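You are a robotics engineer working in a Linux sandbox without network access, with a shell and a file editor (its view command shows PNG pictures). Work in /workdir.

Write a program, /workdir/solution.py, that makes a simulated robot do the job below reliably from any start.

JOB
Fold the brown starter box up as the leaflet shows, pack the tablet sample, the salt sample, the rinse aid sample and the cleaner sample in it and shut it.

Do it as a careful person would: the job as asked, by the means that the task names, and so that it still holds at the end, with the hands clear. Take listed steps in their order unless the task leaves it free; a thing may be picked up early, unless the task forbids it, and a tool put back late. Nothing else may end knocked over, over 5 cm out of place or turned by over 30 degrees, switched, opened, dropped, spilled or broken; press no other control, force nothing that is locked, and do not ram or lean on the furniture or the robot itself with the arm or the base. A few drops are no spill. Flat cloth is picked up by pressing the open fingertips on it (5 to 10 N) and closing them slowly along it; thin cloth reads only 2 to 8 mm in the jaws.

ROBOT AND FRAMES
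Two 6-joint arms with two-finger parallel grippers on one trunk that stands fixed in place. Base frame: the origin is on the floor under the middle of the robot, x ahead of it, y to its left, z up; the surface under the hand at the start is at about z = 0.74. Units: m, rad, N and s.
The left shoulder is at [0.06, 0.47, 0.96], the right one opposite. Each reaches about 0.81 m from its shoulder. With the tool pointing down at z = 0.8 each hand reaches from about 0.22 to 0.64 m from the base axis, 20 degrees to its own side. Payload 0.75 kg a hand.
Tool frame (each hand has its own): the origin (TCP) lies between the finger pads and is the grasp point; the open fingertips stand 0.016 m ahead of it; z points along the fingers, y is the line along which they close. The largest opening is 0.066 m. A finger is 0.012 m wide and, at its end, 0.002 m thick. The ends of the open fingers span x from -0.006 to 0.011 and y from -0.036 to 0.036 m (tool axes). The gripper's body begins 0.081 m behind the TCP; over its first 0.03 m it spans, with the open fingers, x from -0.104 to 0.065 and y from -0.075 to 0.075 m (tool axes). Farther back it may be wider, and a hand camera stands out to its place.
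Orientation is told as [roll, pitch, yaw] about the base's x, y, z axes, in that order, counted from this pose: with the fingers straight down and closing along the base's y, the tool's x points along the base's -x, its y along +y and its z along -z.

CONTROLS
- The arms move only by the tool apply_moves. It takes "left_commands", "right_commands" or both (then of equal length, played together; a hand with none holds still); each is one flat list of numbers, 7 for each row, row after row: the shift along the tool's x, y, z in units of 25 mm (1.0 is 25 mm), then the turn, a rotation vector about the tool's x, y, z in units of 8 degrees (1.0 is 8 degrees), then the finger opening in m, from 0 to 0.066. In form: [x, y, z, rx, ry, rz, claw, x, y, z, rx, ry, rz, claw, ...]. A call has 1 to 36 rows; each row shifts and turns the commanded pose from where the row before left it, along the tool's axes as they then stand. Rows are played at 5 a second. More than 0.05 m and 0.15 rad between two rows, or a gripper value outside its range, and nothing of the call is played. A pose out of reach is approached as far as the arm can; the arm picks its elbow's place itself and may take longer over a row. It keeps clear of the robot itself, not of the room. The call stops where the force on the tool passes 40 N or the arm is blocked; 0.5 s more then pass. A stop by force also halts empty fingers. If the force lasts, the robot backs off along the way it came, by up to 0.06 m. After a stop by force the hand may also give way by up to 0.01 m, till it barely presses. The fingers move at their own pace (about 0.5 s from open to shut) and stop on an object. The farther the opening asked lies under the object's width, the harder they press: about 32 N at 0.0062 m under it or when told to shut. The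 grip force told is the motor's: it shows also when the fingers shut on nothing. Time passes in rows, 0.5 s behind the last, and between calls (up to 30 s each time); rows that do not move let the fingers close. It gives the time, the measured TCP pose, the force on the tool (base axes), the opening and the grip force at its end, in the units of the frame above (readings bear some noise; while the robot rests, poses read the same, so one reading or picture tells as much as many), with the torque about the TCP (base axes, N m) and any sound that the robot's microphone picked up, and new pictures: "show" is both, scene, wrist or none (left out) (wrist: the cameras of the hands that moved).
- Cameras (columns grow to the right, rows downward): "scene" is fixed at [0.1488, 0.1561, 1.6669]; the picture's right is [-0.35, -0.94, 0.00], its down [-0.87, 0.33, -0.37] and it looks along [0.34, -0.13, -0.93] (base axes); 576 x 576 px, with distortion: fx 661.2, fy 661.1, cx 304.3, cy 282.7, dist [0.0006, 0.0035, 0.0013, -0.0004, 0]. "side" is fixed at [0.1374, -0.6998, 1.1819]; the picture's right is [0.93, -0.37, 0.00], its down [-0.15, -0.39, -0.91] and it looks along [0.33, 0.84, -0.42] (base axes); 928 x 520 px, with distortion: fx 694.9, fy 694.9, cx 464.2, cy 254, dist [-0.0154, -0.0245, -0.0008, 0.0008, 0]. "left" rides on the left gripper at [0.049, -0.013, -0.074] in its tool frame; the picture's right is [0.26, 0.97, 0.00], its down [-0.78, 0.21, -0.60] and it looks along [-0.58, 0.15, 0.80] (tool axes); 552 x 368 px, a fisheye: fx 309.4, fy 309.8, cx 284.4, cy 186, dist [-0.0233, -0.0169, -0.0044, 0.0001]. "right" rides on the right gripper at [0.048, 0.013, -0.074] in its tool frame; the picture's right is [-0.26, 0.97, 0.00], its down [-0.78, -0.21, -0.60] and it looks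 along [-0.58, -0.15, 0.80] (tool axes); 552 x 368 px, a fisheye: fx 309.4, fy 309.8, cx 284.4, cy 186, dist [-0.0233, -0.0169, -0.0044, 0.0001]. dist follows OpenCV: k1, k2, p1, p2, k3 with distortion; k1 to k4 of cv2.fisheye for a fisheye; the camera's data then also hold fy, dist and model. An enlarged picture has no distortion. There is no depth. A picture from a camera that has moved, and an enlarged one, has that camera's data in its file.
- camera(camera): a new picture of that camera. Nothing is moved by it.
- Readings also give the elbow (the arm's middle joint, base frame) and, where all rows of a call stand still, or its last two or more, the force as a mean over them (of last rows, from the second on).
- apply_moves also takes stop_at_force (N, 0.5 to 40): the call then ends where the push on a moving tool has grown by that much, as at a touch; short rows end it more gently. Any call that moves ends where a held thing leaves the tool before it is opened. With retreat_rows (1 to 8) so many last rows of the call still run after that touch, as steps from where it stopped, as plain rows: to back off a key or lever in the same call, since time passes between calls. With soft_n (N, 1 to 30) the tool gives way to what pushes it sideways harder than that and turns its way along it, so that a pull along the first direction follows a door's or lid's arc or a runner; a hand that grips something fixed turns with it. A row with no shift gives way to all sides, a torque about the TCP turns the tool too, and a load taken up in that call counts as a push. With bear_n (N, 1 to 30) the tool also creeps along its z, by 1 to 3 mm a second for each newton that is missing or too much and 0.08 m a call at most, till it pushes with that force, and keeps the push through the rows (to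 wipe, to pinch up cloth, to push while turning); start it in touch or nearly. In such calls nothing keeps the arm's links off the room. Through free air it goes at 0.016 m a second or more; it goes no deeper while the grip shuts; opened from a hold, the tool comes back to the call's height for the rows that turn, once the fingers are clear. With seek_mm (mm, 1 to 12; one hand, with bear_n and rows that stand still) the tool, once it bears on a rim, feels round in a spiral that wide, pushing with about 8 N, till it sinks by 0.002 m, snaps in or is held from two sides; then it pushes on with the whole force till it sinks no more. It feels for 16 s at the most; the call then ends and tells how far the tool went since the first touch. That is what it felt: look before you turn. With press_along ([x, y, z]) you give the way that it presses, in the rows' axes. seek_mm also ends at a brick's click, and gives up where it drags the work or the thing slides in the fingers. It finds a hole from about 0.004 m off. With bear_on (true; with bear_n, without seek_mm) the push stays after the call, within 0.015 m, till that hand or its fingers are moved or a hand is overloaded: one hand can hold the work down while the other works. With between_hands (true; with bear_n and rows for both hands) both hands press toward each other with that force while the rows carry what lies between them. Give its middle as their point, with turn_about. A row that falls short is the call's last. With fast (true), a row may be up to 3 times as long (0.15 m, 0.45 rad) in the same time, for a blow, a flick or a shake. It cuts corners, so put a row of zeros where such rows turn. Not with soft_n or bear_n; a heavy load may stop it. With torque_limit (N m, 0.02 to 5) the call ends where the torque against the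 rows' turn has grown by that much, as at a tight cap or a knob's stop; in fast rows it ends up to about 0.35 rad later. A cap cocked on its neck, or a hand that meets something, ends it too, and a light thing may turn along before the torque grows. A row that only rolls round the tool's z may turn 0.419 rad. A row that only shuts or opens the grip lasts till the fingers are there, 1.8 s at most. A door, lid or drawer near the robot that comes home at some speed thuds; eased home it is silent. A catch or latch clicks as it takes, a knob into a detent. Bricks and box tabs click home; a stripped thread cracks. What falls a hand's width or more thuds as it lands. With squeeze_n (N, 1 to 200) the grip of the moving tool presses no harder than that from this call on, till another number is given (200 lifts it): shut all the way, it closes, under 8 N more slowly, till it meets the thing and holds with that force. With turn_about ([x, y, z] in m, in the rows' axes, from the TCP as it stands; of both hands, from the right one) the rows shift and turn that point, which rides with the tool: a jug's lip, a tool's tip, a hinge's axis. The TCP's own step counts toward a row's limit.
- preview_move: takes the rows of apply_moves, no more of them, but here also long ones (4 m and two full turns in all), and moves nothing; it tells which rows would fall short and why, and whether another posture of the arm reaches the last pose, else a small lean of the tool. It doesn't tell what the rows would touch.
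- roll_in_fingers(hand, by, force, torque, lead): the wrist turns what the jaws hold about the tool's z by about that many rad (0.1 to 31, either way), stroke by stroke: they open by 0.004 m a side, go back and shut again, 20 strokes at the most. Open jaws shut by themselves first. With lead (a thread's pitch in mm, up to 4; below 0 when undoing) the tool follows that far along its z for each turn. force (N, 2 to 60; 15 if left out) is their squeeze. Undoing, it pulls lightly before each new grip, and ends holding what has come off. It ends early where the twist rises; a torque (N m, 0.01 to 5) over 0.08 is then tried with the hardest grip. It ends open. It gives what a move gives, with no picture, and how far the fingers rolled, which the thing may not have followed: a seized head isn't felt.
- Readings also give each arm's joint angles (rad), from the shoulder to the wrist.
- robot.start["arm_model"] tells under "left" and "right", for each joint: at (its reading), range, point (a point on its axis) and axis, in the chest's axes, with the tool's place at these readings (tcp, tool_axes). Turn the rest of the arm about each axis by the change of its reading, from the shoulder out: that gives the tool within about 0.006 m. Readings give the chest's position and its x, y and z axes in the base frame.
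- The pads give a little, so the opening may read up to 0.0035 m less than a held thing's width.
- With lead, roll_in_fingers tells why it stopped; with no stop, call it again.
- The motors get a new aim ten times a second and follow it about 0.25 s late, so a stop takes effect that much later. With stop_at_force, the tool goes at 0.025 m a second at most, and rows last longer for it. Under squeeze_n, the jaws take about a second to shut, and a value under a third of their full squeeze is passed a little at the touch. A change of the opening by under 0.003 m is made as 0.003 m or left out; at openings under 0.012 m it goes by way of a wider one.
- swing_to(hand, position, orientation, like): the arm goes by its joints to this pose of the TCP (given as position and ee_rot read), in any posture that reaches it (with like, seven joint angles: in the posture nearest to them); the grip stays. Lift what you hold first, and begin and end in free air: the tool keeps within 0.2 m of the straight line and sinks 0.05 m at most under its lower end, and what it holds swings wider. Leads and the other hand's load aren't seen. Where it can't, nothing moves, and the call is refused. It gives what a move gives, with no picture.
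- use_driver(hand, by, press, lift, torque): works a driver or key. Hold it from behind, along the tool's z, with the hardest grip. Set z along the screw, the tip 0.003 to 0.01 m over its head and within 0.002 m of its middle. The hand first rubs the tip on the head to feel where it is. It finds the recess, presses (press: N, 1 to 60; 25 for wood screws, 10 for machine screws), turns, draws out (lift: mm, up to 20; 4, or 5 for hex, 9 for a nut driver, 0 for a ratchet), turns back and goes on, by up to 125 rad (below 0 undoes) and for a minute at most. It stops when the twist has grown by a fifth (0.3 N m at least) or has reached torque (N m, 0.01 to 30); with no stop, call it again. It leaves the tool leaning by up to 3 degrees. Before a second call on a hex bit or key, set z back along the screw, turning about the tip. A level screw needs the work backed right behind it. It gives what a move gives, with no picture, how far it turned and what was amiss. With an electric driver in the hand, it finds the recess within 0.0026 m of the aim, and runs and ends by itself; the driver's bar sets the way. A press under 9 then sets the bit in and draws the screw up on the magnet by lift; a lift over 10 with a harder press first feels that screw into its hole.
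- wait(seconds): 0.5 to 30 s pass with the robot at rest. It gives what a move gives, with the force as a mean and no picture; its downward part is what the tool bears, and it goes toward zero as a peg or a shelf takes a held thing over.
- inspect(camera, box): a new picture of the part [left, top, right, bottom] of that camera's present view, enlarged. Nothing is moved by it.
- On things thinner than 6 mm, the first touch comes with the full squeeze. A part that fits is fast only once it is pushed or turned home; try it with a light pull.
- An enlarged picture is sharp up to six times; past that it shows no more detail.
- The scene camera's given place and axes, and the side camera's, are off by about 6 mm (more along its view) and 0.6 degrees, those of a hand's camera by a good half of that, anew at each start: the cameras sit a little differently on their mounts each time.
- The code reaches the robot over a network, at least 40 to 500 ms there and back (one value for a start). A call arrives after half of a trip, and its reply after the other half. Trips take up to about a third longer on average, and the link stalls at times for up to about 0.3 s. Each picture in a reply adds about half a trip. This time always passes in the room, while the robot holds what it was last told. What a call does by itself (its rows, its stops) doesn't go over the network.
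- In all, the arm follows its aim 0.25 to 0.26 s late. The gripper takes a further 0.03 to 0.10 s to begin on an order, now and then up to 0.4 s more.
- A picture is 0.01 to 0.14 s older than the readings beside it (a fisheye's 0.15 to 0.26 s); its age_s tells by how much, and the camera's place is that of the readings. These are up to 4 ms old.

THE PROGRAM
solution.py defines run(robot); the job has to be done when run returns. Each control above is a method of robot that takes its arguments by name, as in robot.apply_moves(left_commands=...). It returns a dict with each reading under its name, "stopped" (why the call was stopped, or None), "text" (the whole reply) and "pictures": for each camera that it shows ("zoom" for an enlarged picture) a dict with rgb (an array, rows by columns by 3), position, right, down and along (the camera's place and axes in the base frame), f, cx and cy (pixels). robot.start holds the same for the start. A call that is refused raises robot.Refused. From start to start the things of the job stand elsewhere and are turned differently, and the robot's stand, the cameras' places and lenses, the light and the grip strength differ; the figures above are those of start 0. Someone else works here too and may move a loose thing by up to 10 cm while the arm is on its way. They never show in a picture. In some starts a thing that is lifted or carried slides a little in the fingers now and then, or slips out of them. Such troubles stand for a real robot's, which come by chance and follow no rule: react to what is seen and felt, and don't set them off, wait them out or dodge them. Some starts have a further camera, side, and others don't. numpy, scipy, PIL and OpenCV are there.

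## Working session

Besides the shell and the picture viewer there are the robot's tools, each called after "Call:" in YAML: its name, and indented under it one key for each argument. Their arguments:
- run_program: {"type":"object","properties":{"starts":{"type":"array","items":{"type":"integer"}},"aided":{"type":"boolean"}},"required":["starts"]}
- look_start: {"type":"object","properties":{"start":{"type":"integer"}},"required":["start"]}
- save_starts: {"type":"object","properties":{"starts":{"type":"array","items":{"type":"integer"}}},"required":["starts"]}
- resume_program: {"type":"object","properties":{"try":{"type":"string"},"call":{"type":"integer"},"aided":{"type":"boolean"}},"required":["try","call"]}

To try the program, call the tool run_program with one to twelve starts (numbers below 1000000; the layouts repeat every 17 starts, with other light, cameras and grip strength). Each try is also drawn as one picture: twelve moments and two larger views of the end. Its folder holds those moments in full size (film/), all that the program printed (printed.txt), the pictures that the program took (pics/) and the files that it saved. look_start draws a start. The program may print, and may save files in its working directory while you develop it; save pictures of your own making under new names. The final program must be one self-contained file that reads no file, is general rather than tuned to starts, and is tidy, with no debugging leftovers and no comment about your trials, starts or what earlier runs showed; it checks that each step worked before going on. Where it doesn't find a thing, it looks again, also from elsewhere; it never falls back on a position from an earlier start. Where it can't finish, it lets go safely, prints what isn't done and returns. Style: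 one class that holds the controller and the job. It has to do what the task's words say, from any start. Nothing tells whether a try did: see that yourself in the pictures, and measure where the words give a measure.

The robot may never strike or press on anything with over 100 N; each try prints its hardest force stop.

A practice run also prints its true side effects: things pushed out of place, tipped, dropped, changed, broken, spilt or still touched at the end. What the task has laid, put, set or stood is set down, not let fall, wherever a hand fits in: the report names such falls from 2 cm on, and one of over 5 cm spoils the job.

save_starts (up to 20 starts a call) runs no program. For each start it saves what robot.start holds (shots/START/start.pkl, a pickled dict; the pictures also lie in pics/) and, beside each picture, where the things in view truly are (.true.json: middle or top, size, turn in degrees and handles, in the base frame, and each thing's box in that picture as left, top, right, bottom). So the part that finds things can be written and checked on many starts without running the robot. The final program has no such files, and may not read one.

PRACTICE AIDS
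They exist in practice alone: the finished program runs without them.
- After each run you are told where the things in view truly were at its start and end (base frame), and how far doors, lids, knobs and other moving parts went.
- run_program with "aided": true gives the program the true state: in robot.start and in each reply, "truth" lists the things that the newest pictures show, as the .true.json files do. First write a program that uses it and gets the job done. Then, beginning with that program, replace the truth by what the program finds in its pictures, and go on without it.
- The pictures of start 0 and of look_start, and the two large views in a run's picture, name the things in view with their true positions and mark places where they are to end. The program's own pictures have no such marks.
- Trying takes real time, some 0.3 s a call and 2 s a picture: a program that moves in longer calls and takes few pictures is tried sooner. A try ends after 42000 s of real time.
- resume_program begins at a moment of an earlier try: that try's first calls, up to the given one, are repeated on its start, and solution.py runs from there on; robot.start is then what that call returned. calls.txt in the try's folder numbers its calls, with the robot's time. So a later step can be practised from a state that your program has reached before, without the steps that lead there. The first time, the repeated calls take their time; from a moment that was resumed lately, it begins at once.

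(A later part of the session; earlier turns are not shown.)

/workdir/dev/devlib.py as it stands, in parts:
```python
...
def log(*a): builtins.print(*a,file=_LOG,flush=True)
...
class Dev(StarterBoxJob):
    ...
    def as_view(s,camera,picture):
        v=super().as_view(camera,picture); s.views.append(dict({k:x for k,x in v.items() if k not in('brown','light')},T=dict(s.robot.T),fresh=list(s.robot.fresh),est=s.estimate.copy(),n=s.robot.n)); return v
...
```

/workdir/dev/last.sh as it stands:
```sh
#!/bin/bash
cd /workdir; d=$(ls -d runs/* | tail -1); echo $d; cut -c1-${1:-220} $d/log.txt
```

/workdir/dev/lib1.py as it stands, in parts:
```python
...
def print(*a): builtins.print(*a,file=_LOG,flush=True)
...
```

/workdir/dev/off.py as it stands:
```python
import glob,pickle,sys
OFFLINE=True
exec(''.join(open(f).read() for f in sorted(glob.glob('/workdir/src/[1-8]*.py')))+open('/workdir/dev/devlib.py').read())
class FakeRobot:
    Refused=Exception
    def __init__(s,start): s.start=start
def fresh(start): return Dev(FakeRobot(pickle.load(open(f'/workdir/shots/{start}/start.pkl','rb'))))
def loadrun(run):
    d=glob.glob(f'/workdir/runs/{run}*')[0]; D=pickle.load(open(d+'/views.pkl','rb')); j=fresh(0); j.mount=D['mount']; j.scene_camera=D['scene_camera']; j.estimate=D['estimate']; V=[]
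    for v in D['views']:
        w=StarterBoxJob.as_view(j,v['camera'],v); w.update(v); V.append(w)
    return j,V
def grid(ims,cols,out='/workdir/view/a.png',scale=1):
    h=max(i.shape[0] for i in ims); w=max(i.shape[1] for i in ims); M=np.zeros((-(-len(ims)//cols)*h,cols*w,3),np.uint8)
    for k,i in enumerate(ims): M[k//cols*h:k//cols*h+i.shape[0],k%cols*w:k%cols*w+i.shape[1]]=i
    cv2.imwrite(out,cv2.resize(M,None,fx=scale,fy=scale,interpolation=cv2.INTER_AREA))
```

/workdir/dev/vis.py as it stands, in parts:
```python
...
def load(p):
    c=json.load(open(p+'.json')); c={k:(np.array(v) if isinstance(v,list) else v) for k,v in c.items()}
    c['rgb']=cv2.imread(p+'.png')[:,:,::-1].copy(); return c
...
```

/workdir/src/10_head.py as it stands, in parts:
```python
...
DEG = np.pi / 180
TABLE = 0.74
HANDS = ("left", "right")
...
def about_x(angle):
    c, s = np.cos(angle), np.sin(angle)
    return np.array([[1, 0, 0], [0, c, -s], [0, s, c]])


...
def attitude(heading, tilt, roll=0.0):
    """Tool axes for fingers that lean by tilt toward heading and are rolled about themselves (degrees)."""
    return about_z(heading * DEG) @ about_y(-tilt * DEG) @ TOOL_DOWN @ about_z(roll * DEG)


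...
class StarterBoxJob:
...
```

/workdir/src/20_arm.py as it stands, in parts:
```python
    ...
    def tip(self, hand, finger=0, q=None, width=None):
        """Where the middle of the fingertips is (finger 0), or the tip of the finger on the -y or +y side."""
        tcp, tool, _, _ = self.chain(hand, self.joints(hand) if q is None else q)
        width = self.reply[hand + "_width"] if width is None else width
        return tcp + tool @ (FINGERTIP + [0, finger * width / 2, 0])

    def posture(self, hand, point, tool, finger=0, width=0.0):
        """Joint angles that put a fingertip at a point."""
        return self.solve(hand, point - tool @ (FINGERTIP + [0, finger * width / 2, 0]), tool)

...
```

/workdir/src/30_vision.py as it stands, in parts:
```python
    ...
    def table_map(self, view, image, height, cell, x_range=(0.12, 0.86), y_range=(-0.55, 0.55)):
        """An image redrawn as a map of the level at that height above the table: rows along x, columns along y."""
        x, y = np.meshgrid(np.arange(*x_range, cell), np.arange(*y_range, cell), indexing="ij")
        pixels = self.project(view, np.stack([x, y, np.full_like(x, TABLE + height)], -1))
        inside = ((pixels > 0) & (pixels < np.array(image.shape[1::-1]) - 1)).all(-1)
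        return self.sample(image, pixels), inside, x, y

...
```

Call:
resume_program:
  try: "044_start3"
  call: 648
  aided: true

```text
start 3: the program ran to its end; ended at 1422 s after 261 calls; force stops 1, the hardest at 40 N; side effects: none; picture: runs/055_start3/film.png
truly, at the start (base frame, m): brown starter box middle [0.395, -0.025, 0.741], turned 179.0 degrees; tablet sample middle [0.606, -0.083, 0.749], turned 175.0 degrees; brown starter box inside top [0.395, -0.026, 0.743], turned 179.0 degrees; salt sample middle [0.604, 0.042, 0.749], turned -166.0 degrees; rinse aid sample middle [0.677, -0.167, 0.749], turned -104.0 degrees; cleaner sample middle [0.595, -0.258, 0.749], turned 136.0 degrees; brown starter box front wall middle [0.396, 0.07, 0.741], turned to -0.0 degrees (shut 90.0, open 0.0); brown starter box wall top middle [0.396, 0.096, 0.741], turned to -0.0 degrees (shut 90.0, open 0.0); brown starter box right front ear middle [0.282, 0.074, 0.741], turned to -0.0 degrees (shut 90.0, open 0.0); brown starter box lid middle [0.392, -0.208, 0.741], turned to -0.0 degrees (shut 90.0, open 0.0); brown starter box inner wall middle [0.397, 0.121, 0.741], turned to 0.0 degrees (shut 90.0, open 0.0); brown starter box right side middle [0.28, -0.023, 0.741], turned to 0.0 degrees (shut 90.0, open 0.0); brown starter box lid flap middle [0.391, -0.292, 0.741], turned to 0.0 degrees (shut 90.0, open 0.0); brown starter box right lid wing middle [0.288, -0.209, 0.741], turned to 0.0 degrees (shut 90.0, open 0.0); brown starter box back wall middle [0.393, -0.119, 0.741], turned to -0.0 degrees (shut 90.0, open 0.0); brass hose adapter middle [0.358, 0.212, 0.759], turned -90.0 degrees
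truly, at the end (base frame, m): brown starter box middle [0.395, 0.068, 0.741], turned 174.0 degrees; tablet sample middle [0.606, -0.083, 0.749], turned 175.0 degrees; brown starter box inside top [0.395, 0.066, 0.743], turned 174.0 degrees; salt sample middle [0.604, 0.042, 0.749], turned -166.0 degrees; rinse aid sample middle [0.677, -0.167, 0.749], turned -104.0 degrees; cleaner sample middle [0.595, -0.258, 0.749], turned 136.0 degrees; green flow restrictor middle [0.353, 0.33, 0.746], turned -90.0 degrees; inlet valve body middle [0.452, 0.44, 0.765], turned -90.0 degrees; yellow strainer middle [0.348, 0.275, 0.75], turned -90.0 degrees; orange coil middle [0.446, 0.311, 0.755], turned -95.0 degrees; bamboo tray middle [0.423, -0.563, 0.751], turned -90.0 degrees; brass hose adapter middle [0.358, 0.214, 0.759], turned -89.0 degrees; plunger block middle [0.433, 0.61, 0.748], turned -90.0 degrees; blue coil middle [0.446, 0.229, 0.755], turned -83.0 degrees; brown starter box right front ear middle [0.34, 0.143, 0.764], turned to 89.6 degrees (shut 90.0, open 0.0); brown starter box wall top middle [0.402, 0.136, 0.787], turned to 82.4 degrees (shut 90.0, open 0.0)
truly, parts that move: brown starter box front wall turns from 90 (shut) to 0 (open) degrees: -0 at the start, -0.1 to 91.8 on the way, 89.4 at the end; brown starter box wall top turns from 90 (shut) to 0 (open) degrees: -0 at the start, -0 to 97.9 on the way, 82.4 at the end; brown starter box right front ear turns from 90 (shut) to 0 (open) degrees: -0 at the start, -27.6 to 141 on the way, 89.6 at the end; brown starter box lid turns from 90 (shut) to 0 (open) degrees: -0 at the start, -0.9 to 94.9 on the way, 94.9 at the end; brown starter box inner wall turns from 90 (shut) to 0 (open) degrees: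 0 at the start, -1.3 to 111.2 on the way, 96.6 at the end; brown starter box right side turns from 90 (shut) to 0 (open) degrees: 0 at the start, 0 to 145.9 on the way, 89.7 at the end; brown starter box lid flap turns from 90 (shut) to 0 (open) degrees: 0 at the start, 0 to 110.5 on the way, 84.7 at the end; brown starter box right lid wing turns from 90 (shut) to 0 (open) degrees: 0 at the start, 0 to 157.7 on the way, 92.9 at the end
```

```bash
cd /workdir; dev/last.sh 230
```

```text
runs/055_start3
   held {'wing+': 156, 'wing-': 20, 'flap': 20, 'y': 0.087}
CHECKPOINT wing call 676 t 1057.3
   held {'flap': 110, 'wing+': 94, 'wing-': 20, 'y': 0.086}
STATE  t1093 {'front': 89, 'top': 80, 'inner': 99, 'flap': 63, 'side+': 90, 'ear+': 90, 'rear+': 82, 'wing+': 94, 'side-': 89, 'ear-': 90, 'rear-': 78, 'wing-': 20} [0.414, 0.085, -3.089]
STATE  t1133 {'front': 89, 'top': 80, 'inner': 99, 'flap': 63, 'side+': 90, 'ear+': 90, 'rear+': 82, 'wing+': 94, 'side-': 89, 'ear-': 90, 'rear-': 78, 'wing-': 20} [0.374, 0.072] -180.0
STATE crack t1165 {'front': 89, 'top': 80, 'inner': 99, 'flap': 63, 'side+': 90, 'ear+': 90, 'rear+': 82, 'wing+': 94, 'side-': 89, 'ear-': 90, 'rear-': 78, 'wing-': 37} [0.371, 0.073, 3.142]
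   held {'wing-': 163, 'wing+': 94, 'flap': 63, 'y': 0.07}
STATE  t1254 {'front': 89, 'top': 80, 'inner': 99, 'flap': 63, 'side+': 90, 'ear+': 90, 'rear+': 82, 'wing+': 94, 'side-': 89, 'ear-': 90, 'rear-': 78, 'wing-': 100} [0.392, 0.038] 180.0
CHECKPOINT wings call 801 t 1254.2
   held {'wing+': 94, 'lid': 9, 'flap': 61, 'back': 67, 'y': 0.041}
   held {'wing+': 93, 'lid': 8, 'flap': 60, 'back': 46, 'y': 0.041}
{'flap': 60, 'y': 0.061}
CHECKPOINT back call 834 t 1302.3
     [ -0. 222.  68.] lag [ 2. -3.  2.] x [ 0.  -0.7  0. ] w19 
     [  0. 194.  96.] lag [-2.  2. -0.] x [0.3 0.4 0.5] w19 
     [  0. 168. 119.] lag [-1. -1.  1.] x [-0.  -0.1  0.3] w19 
     [  0. 137. 137.] lag [ 0. -0.  2.] x [0.3 0.6 1. ] w19 
     [  0.  94. 140.] lag [ 1. -0. -2.] x [ 0.  -0.2  0.2] w30 
     [  0.  60. 128.] lag [-1. -0. -1.] x [-0.4 -0.9 -0.4] w57 
     [  0.  50. 107.] lag [ 2. -2.  0.] x [-0.3 -1.3 -0.5] w57 
     [ 0. 43. 92.] lag [ 2.  1. -3.] x [-0.  -0.9 -0.9] w57 
     [ 0. 38. 81.] lag [-0.  1. -0.] x [ 0.4  0.1 -0.5] w57 
     [ 0. 33. 75.] lag [-1.  0.  0.] x [ 0.4  0.5 -0.3] w57 
     [ 0. 29. 70.] lag [-1. -1.  1.] x [-0.1 -0.7 -0.8] w57 
     [ 0. 29. 70.] lag [-1. -1.  2.] x [-0.2 -0.9 -0.5] w57 
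   held {'back': 90, 'flap': 60, 'lid': 62, 'y': 0.061}
  step {'back': 90, 'flap': 60, 'lid': 62, 'y': 0.062}
  step {'back': 90, 'flap': 60, 'lid': 62, 'y': 0.063}
CHECKPOINT half call 859 t 1341.5
     [  0. -14.  94.] lag [ 0. -0.  2.] x [ 0.3 -0.3  0.7] w66 {'flap': 60, 'back': 90, 'lid': 62, 'y': 0.063}
     [  0. -18.  87.] lag [ 1. -1. -1.] x [ 0.6 -0.5  0.7] w66 {'flap': 60, 'back': 90, 'lid': 64, 'y': 0.063}
     [  0. -18.  87.] lag [1. 0. 1.] x [ 0.9 -0.7  1.1] w50 {'flap': 76, 'back': 90, 'lid': 67, 'y': 0.063}
     [  0. -18.  87.] lag [ 2.  1. -2.] x [ 1.  -0.5  0.6] w39 {'flap': 101, 'back': 86, 'lid': 71, 'y': 0.064}
     [  0. -21.  79.] lag [ 1.  0. -1.] x [ 1.1 -0.4  0.3] w39 {'flap': 102, 'back': 85, 'lid': 77, 'y': 0.064}
     [  0. -24.  70.] lag [0. 1. 2.] x [ 1.5 -0.8  1.2] w39 {'flap': 103, 'back': 86, 'lid': 83, 'y': 0.064}
     [  0. -24.  68.] lag [-3. -1.  2.] x [ 1.2 -0.8  1.6] w46 {'flap': 92, 'back': 86, 'lid': 82, 'y': 0.065}
     [  0. -25.  65.] lag [-0. -1. -1.] x [ 1.  -0.7  1.3] w60 {'flap': 92, 'back': 86, 'lid': 82, 'y': 0.067}
     [  0. -26.  57.] lag [-0. -1. -1.] x [ 0.8 -0.6  1. ] w63 {'flap': 91, 'back': 87, 'lid': 87, 'y': 0.067}
     [  0. -26.  48.] lag [ 0. -0. -1.] x [ 0.6 -0.4  0.6] w63 {'flap': 88, 'back': 87, 'lid': 91, 'y': 0.067}
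   held {'flap': 88, 'back': 87, 'lid': 91, 'y': 0.067}
     [  0. -26.  48.] lag [-0.  1.  5.] x [ 0.3 -0.3  0.9] w63 {'flap': 86, 'back': 88, 'lid': 94, 'y': 0.067}
     [  0. -26.  48.] lag [-0.  1.  7.] x [ 0.3 -0.2  0.9] w64 {'flap': 86, 'back': 89, 'lid': 94, 'y': 0.068}
   held {'flap': 86, 'back': 89, 'lid': 94, 'y': 0.068}
STATE  t1384 {'front': 89, 'top': 82, 'inner': 97, 'back': 87, 'lid': 95, 'flap': 85, 'side+': 89, 'ear+': 90, 'rear+': 89, 'wing+': 93, 'side-': 90, 'ear-': 90, 'rear-': 91, 'wing-': 99} [0.395, 0.068] 174.0
STATE  t1422 {'front': 89, 'top': 82, 'inner': 97, 'back': 87, 'lid': 95, 'flap': 85, 'side+': 89, 'ear+': 90, 'rear+': 89, 'wing+': 93, 'side-': 90, 'ear-': 90, 'rear-': 91, 'wing-': 99} [0.395, 0.068] 174.0
CHECKPOINT shut call 909 t 1422.0
```

```bash
cd /workdir; cp src/40_fold.py exp/old/fold_055.txt; cat > dev/t.py <<'E'
exec(open('/workdir/dev/off.py').read())
j,V=loadrun('055')
idx=[i for i,v in enumerate(V) if v['camera']=='left']
print(idx,len(V),[V[i+2]['rgb'].shape for i in idx])
ims=[]
for i in (idx[0],idx[-1]):
    for k in range(3):
        im=V[i+k]['rgb'][:,:,::-1]; ims.append(cv2.resize(im,None,fx=(552/im.shape[1]),fy=(552/im.shape[1])))
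grid(ims,3)
E
python3 dev/t.py; grep -n "side" exp/old/*.py | grep -E "crack|fold_over|raise" | tail -8 | cut -c1-260
```

```text
[8, 17, 42, 45] 48 [(576, 576, 3), (576, 576, 3), (576, 576, 3), (576, 576, 3)]
```

View /workdir/view/a.png

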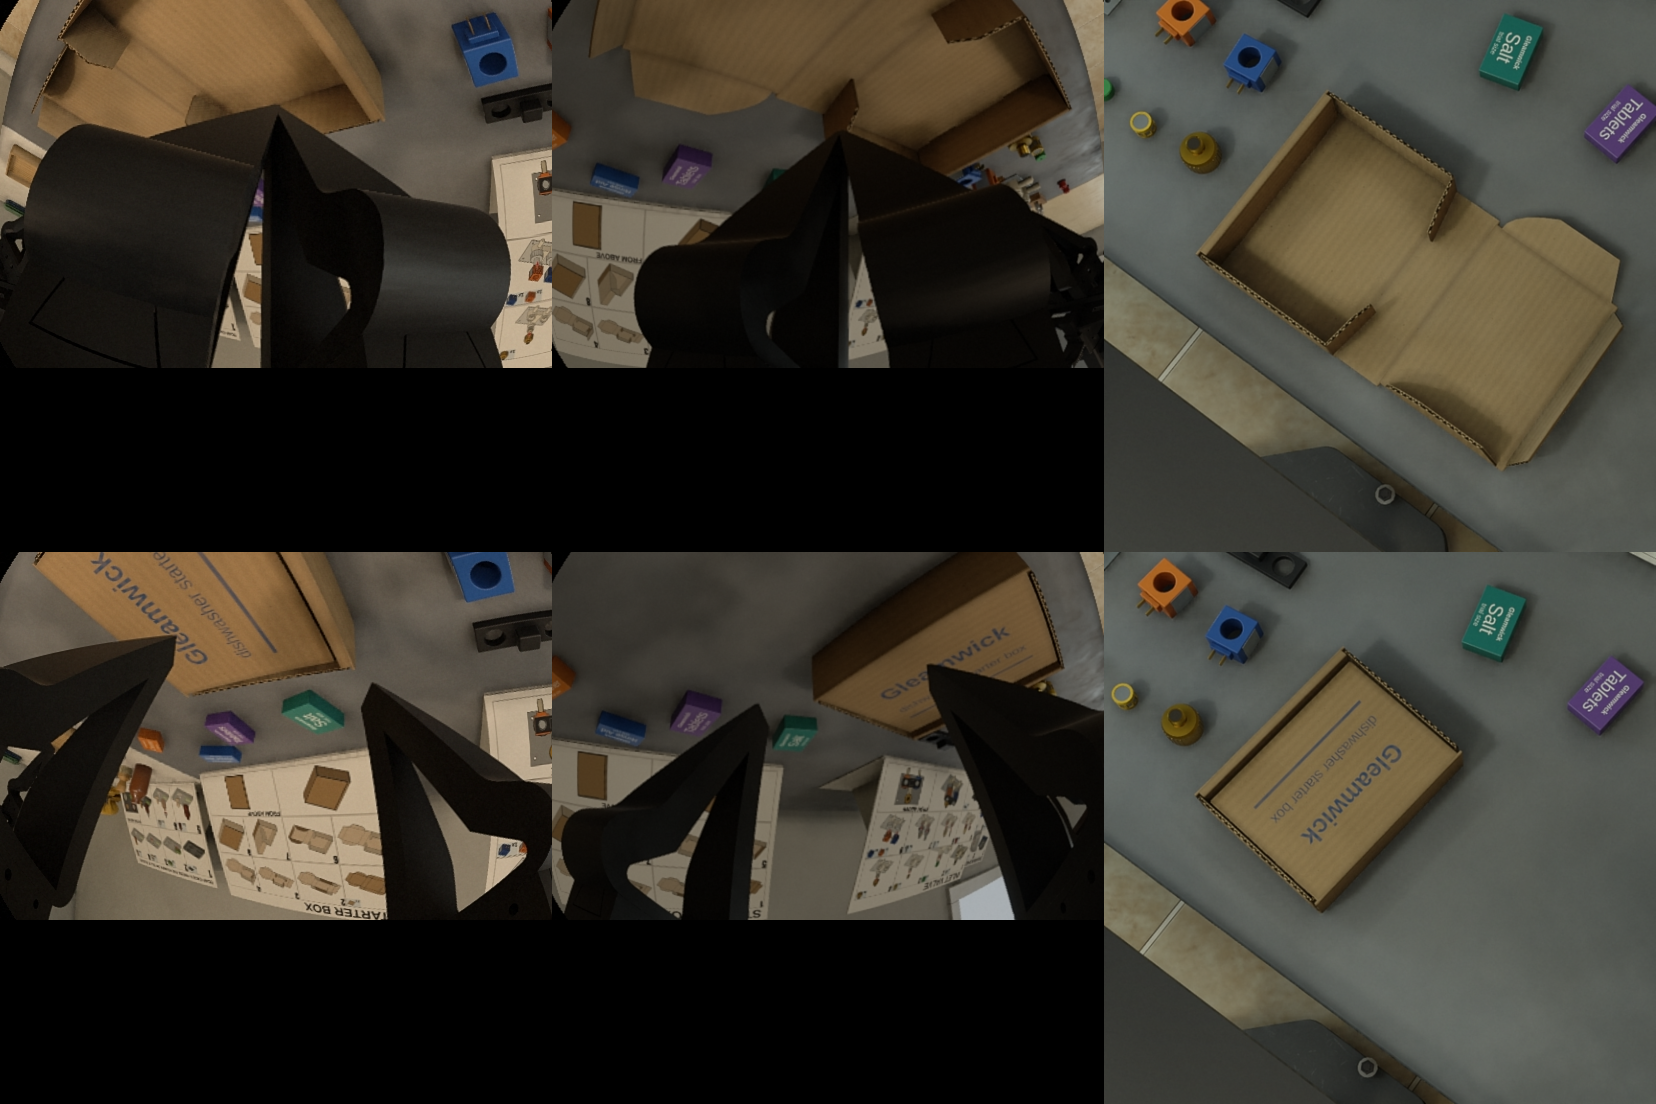

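```bash
cd /workdir; cat > dev/t.py <<'E'
exec(open('/workdir/dev/off.py').read())
ims=[]
for st in range(17):
    j=fresh(st); v=StarterBoxJob.as_view(j,'scene',j.scene_camera)
    im,ins,x,y=j.table_map(v,np.ascontiguousarray(v['rgb'][:,:,::-1]),0,.0025,(0.18,0.80),(-0.5,0.5))
    im=np.ascontiguousarray((im*ins[...,None])[::-1,::-1])
    for yy in (-.4,-.2,0,.2,.4): c=int((.5-yy)/.0025); im[::6,c]=(0,255,255)
    for xx in (.3,.4,.5,.6,.7): c=int((.8-xx)/.0025); im[c,::6]=(0,255,255)
    cv2.putText(im,str(st),(3,18),0,.6,(0,0,255),2); ims.append(im)
grid(ims,4)
E
python3 dev/t.py
```

```text
(no output)
```

View /workdir/view/a.png

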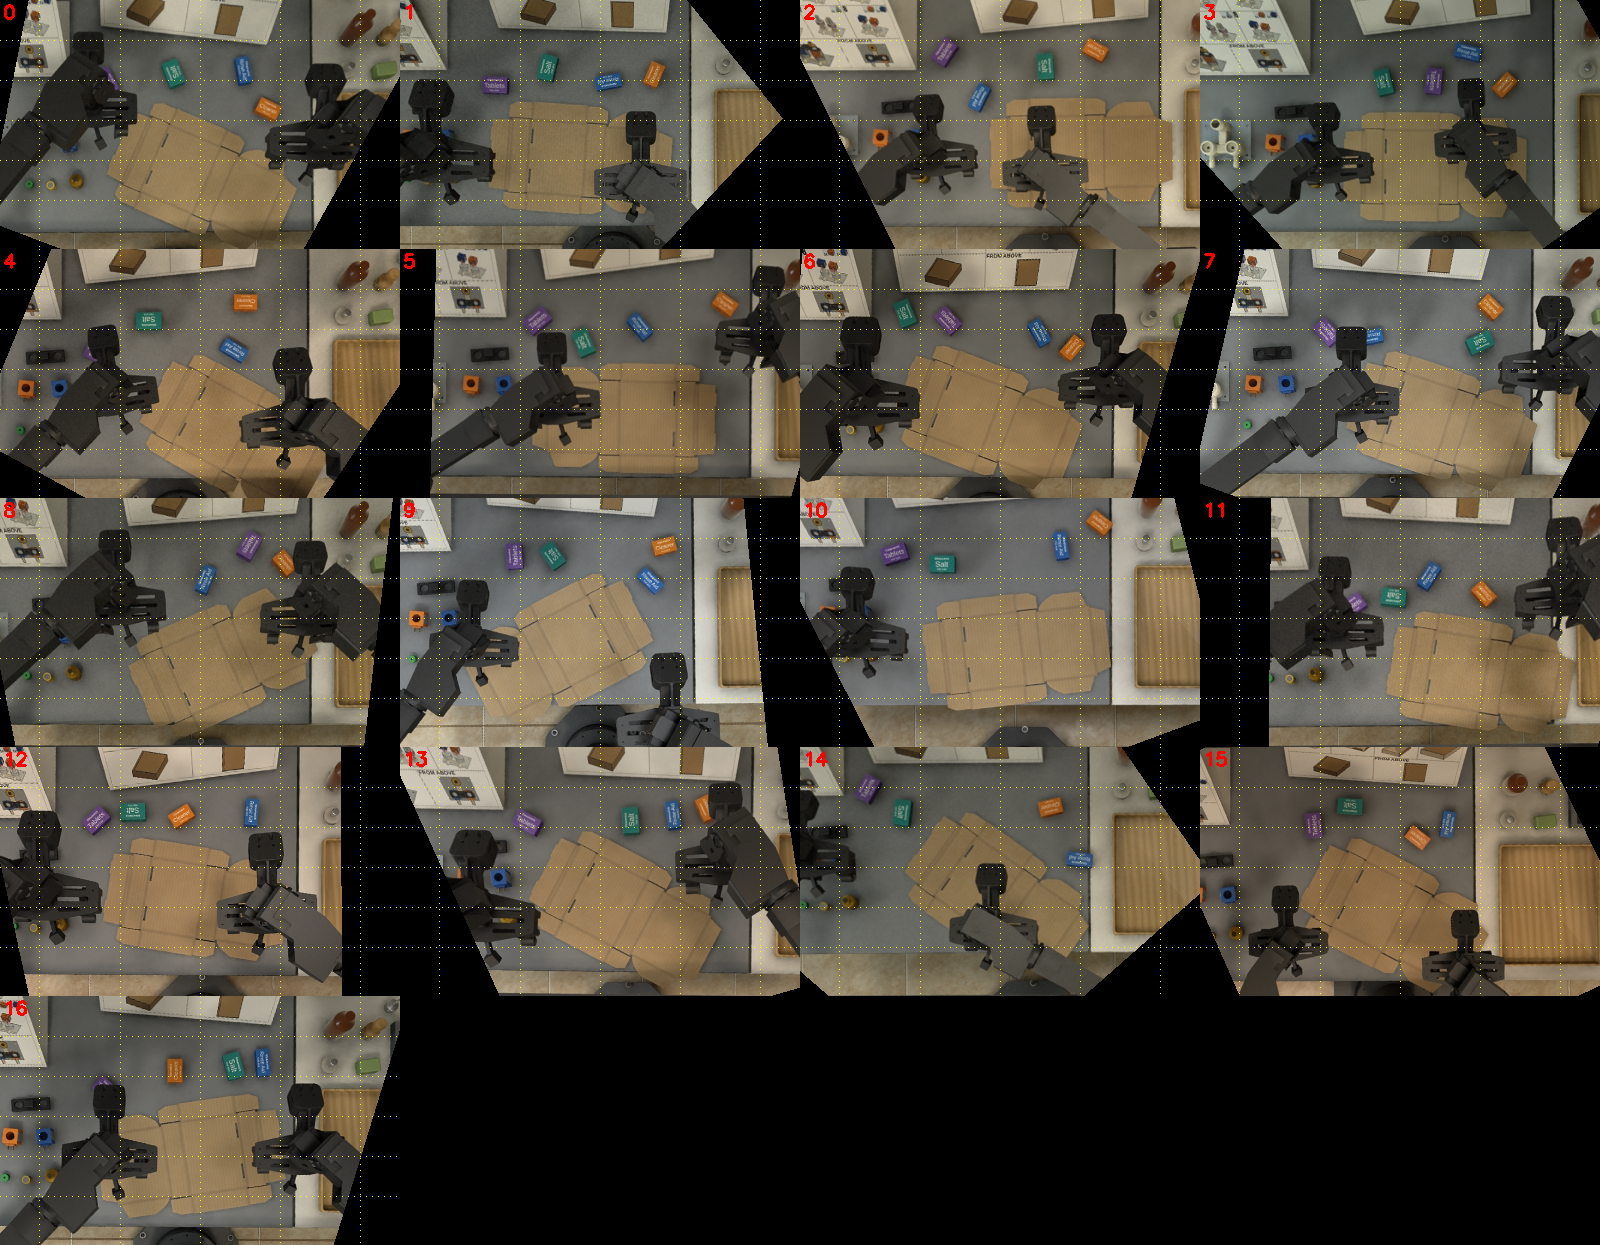

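```bash
cd /workdir; cat > dev/t.py <<'E'
exec(open('/workdir/dev/off.py').read())
import json
for st in range(17):
    j=fresh(st); T={}
    for f in glob.glob(f'/workdir/shots/{st}/pics/*.true.json'):
        d=json.load(open(f)); d=d['things'] if isinstance(d,dict) else d
        for x in d:
            if x['name'].endswith('sample') and 'goal' not in x['name']: T[x['name']]=x
    out=[]
    for n,x in sorted(T.items()):
        c=np.array(x['centre']); best=[]
        for cross in (0,12):
            b=None
            for t in range(0,71,5):
                for h in HANDS:
                    for d in (0,180):
                        for cr in {cross,-cross}:
                            tool=attitude(x['yaw']+d,t)@about_x(cr*DEG); p=np.r_[c[:2],TABLE+.005]+tool[:,2]*[1,1,0]*.008
                            q=j.posture(h,p,tool); 
                            if q[2]>36*DEG and np.linalg.norm(j.tip(h,0,q,0)-p)<1e-4 and b is None: b=(t,h[0])
            best.append(b)
        out.append('%s(%.2f,%.2f) %s'%(n[:2],c[0],c[1],'/'.join('-' if b is None else '%d%s'%b for b in best)))
    print(st,' | '.join(out))
print(x)
E
python3 dev/t.py
```

```text
0 cl(0.54,-0.17) 0r/0r | ri(0.63,-0.10) 30r/25r | sa(0.63,0.07) -/45l | ta(0.61,0.24) 5l/0l
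1 cl(0.61,-0.14) 30r/10r | ri(0.59,-0.03) -/50l | sa(0.63,0.13) 25l/20l | ta(0.58,0.26) 0l/0l
2 cl(0.67,-0.22) 30r/20r | ri(0.55,0.07) 15l/15l | sa(0.63,-0.10) 35r/25r | ta(0.67,0.16) 30l/30l
3 cl(0.59,-0.26) 0r/0r | ri(0.68,-0.17) -/35r | sa(0.60,0.04) -/40l | ta(0.61,-0.08) 35r/20r
4 cl(0.67,-0.12) -/- | ri(0.55,-0.09) 10r/5r | sa(0.62,0.12) -/20l | ta(0.55,0.24) 0l/0l
5 cl(0.66,-0.31) 15r/0r | ri(0.60,-0.10) 20r/20r | sa(0.56,0.04) 45r/25l | ta(0.61,0.15) 15l/15l
6 cl(0.56,-0.17) 0r/0r | ri(0.59,-0.09) 20r/20r | sa(0.64,0.24) 15l/0l | ta(0.62,0.14) -/35l
7 cl(0.65,-0.22) 15r/10r | ri(0.57,0.08) 25l/15l | sa(0.56,-0.20) 0r/0r | ta(0.58,0.18) 5l/0l
8 cl(0.63,-0.21) 15r/10r | ri(0.59,-0.01) 45l/40l | sa(0.53,0.20) 0l/0l | ta(0.67,-0.12) -/-
9 cl(0.68,-0.16) -/- | ri(0.59,-0.12) 15r/15r | sa(0.66,0.12) -/- | ta(0.66,0.22) 20l/15l
10 cl(0.73,-0.25) 45r/35r | ri(0.67,-0.16) 35r/30r | sa(0.63,0.14) -/20l | ta(0.66,0.25) 25l/5l
11 cl(0.56,-0.21) 0r/0r | ri(0.60,-0.07) -/65l | sa(0.55,0.02) 45r/25l | ta(0.53,0.12) 0l/0l
12 cl(0.63,0.06) 40l/30l | ri(0.64,-0.11) 35r/25r | sa(0.64,0.18) 50l/15l | ta(0.62,0.27) 0l/0l
13 cl(0.63,-0.27) 10r/5r | ri(0.61,-0.18) 15r/10r | sa(0.60,-0.08) 30r/20r | ta(0.59,0.17) -/0l
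14 cl(0.64,-0.14) -/- | ri(0.51,-0.21) 0r/0r | sa(0.63,0.23) 10l/10l | ta(0.69,0.32) 20l/15l
15 cl(0.59,-0.04) 30r/30r | ri(0.62,-0.11) 35r/20r | sa(0.67,0.13) -/- | ta(0.62,0.22) 10l/5l
16 cl(0.62,0.07) 40l/30l | ri(0.64,-0.15) 25r/20r | sa(0.63,-0.08) 35r/30r | ta(0.57,0.23) 0l/0l
{'name': 'tablet sample', 'centre': [0.568, 0.232, 0.749], 'size': [0.062, 0.04, 0.018], 'yaw': -132.0, 'tilt': 0, 'foot_top_z': [0.74, 0.758], 'box': [254, 168, 306, 220]}
```

```bash
cd /workdir; cat > dev/t.py <<'E'
exec(open('/workdir/dev/off.py').read())
import json,collections
R=collections.defaultdict(list)
def feats(rgb):
    c=cv2.GaussianBlur(rgb.astype(np.float32),(0,0),.7)+4; L=np.log(c); ch=np.stack([L[...,0]-L[...,1],L[...,2]-L[...,1]],-1)
    m=(c.mean(-1)>50)&(c.mean(-1)<220)&(np.abs(ch).max(-1)<.3); g=np.median(ch[m],0)
    return ch-g,g
for st in range(17):
    j=fresh(st)
    for f in glob.glob(f'/workdir/shots/{st}/pics/*.true.json'):
        cam=f.split('_')[-1].split('.')[0]
        if cam=='side': continue
        d=json.load(open(f)); d=d['things'] if isinstance(d,dict) else d
        rgb=j.robot.start['pictures'][cam]['rgb']; ch,g=feats(rgb); R['grey',cam=='scene'].append(g)
        for x in d:
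            if 'box' not in x: continue
            l,t,r,b=[int(v) for v in x['box']]; n=x['name']
            if not(n.endswith('sample') or n.endswith('coil') or n in('brown starter box','bamboo tray','brass hose adapter')) or r-l<12 or b-t<12: continue
            p=ch[t+(b-t)//4:b-(b-t)//4,l+(r-l)//4:r-(r-l)//4].reshape(-1,2); k=np.linalg.norm(p,axis=1); p=p[k>np.percentile(k,45)]
            if len(p): R[n,cam=='scene'].append(np.median(p,0))
for k,v in sorted(R.items()):
    v=np.array(v); print(k,len(v),np.percentile(v,[10,50,90],axis=0).T.round(2).tolist())
E
python3 dev/t.py
```

```text
Traceback (most recent call last):
  File "/workdir/dev/t.py", line 19, in <module>
    p=ch[t+(b-t)//4:b-(b-t)//4,l+(r-l)//4:r-(r-l)//4].reshape(-1,2); k=np.linalg.norm(p,axis=1); p=p[k>np.percentile(k,45)]
                                                                                                       ~~~~~~~~~~~~~^^^^^^
IndexError: index -1 is out of bounds for axis 0 with size 0
```

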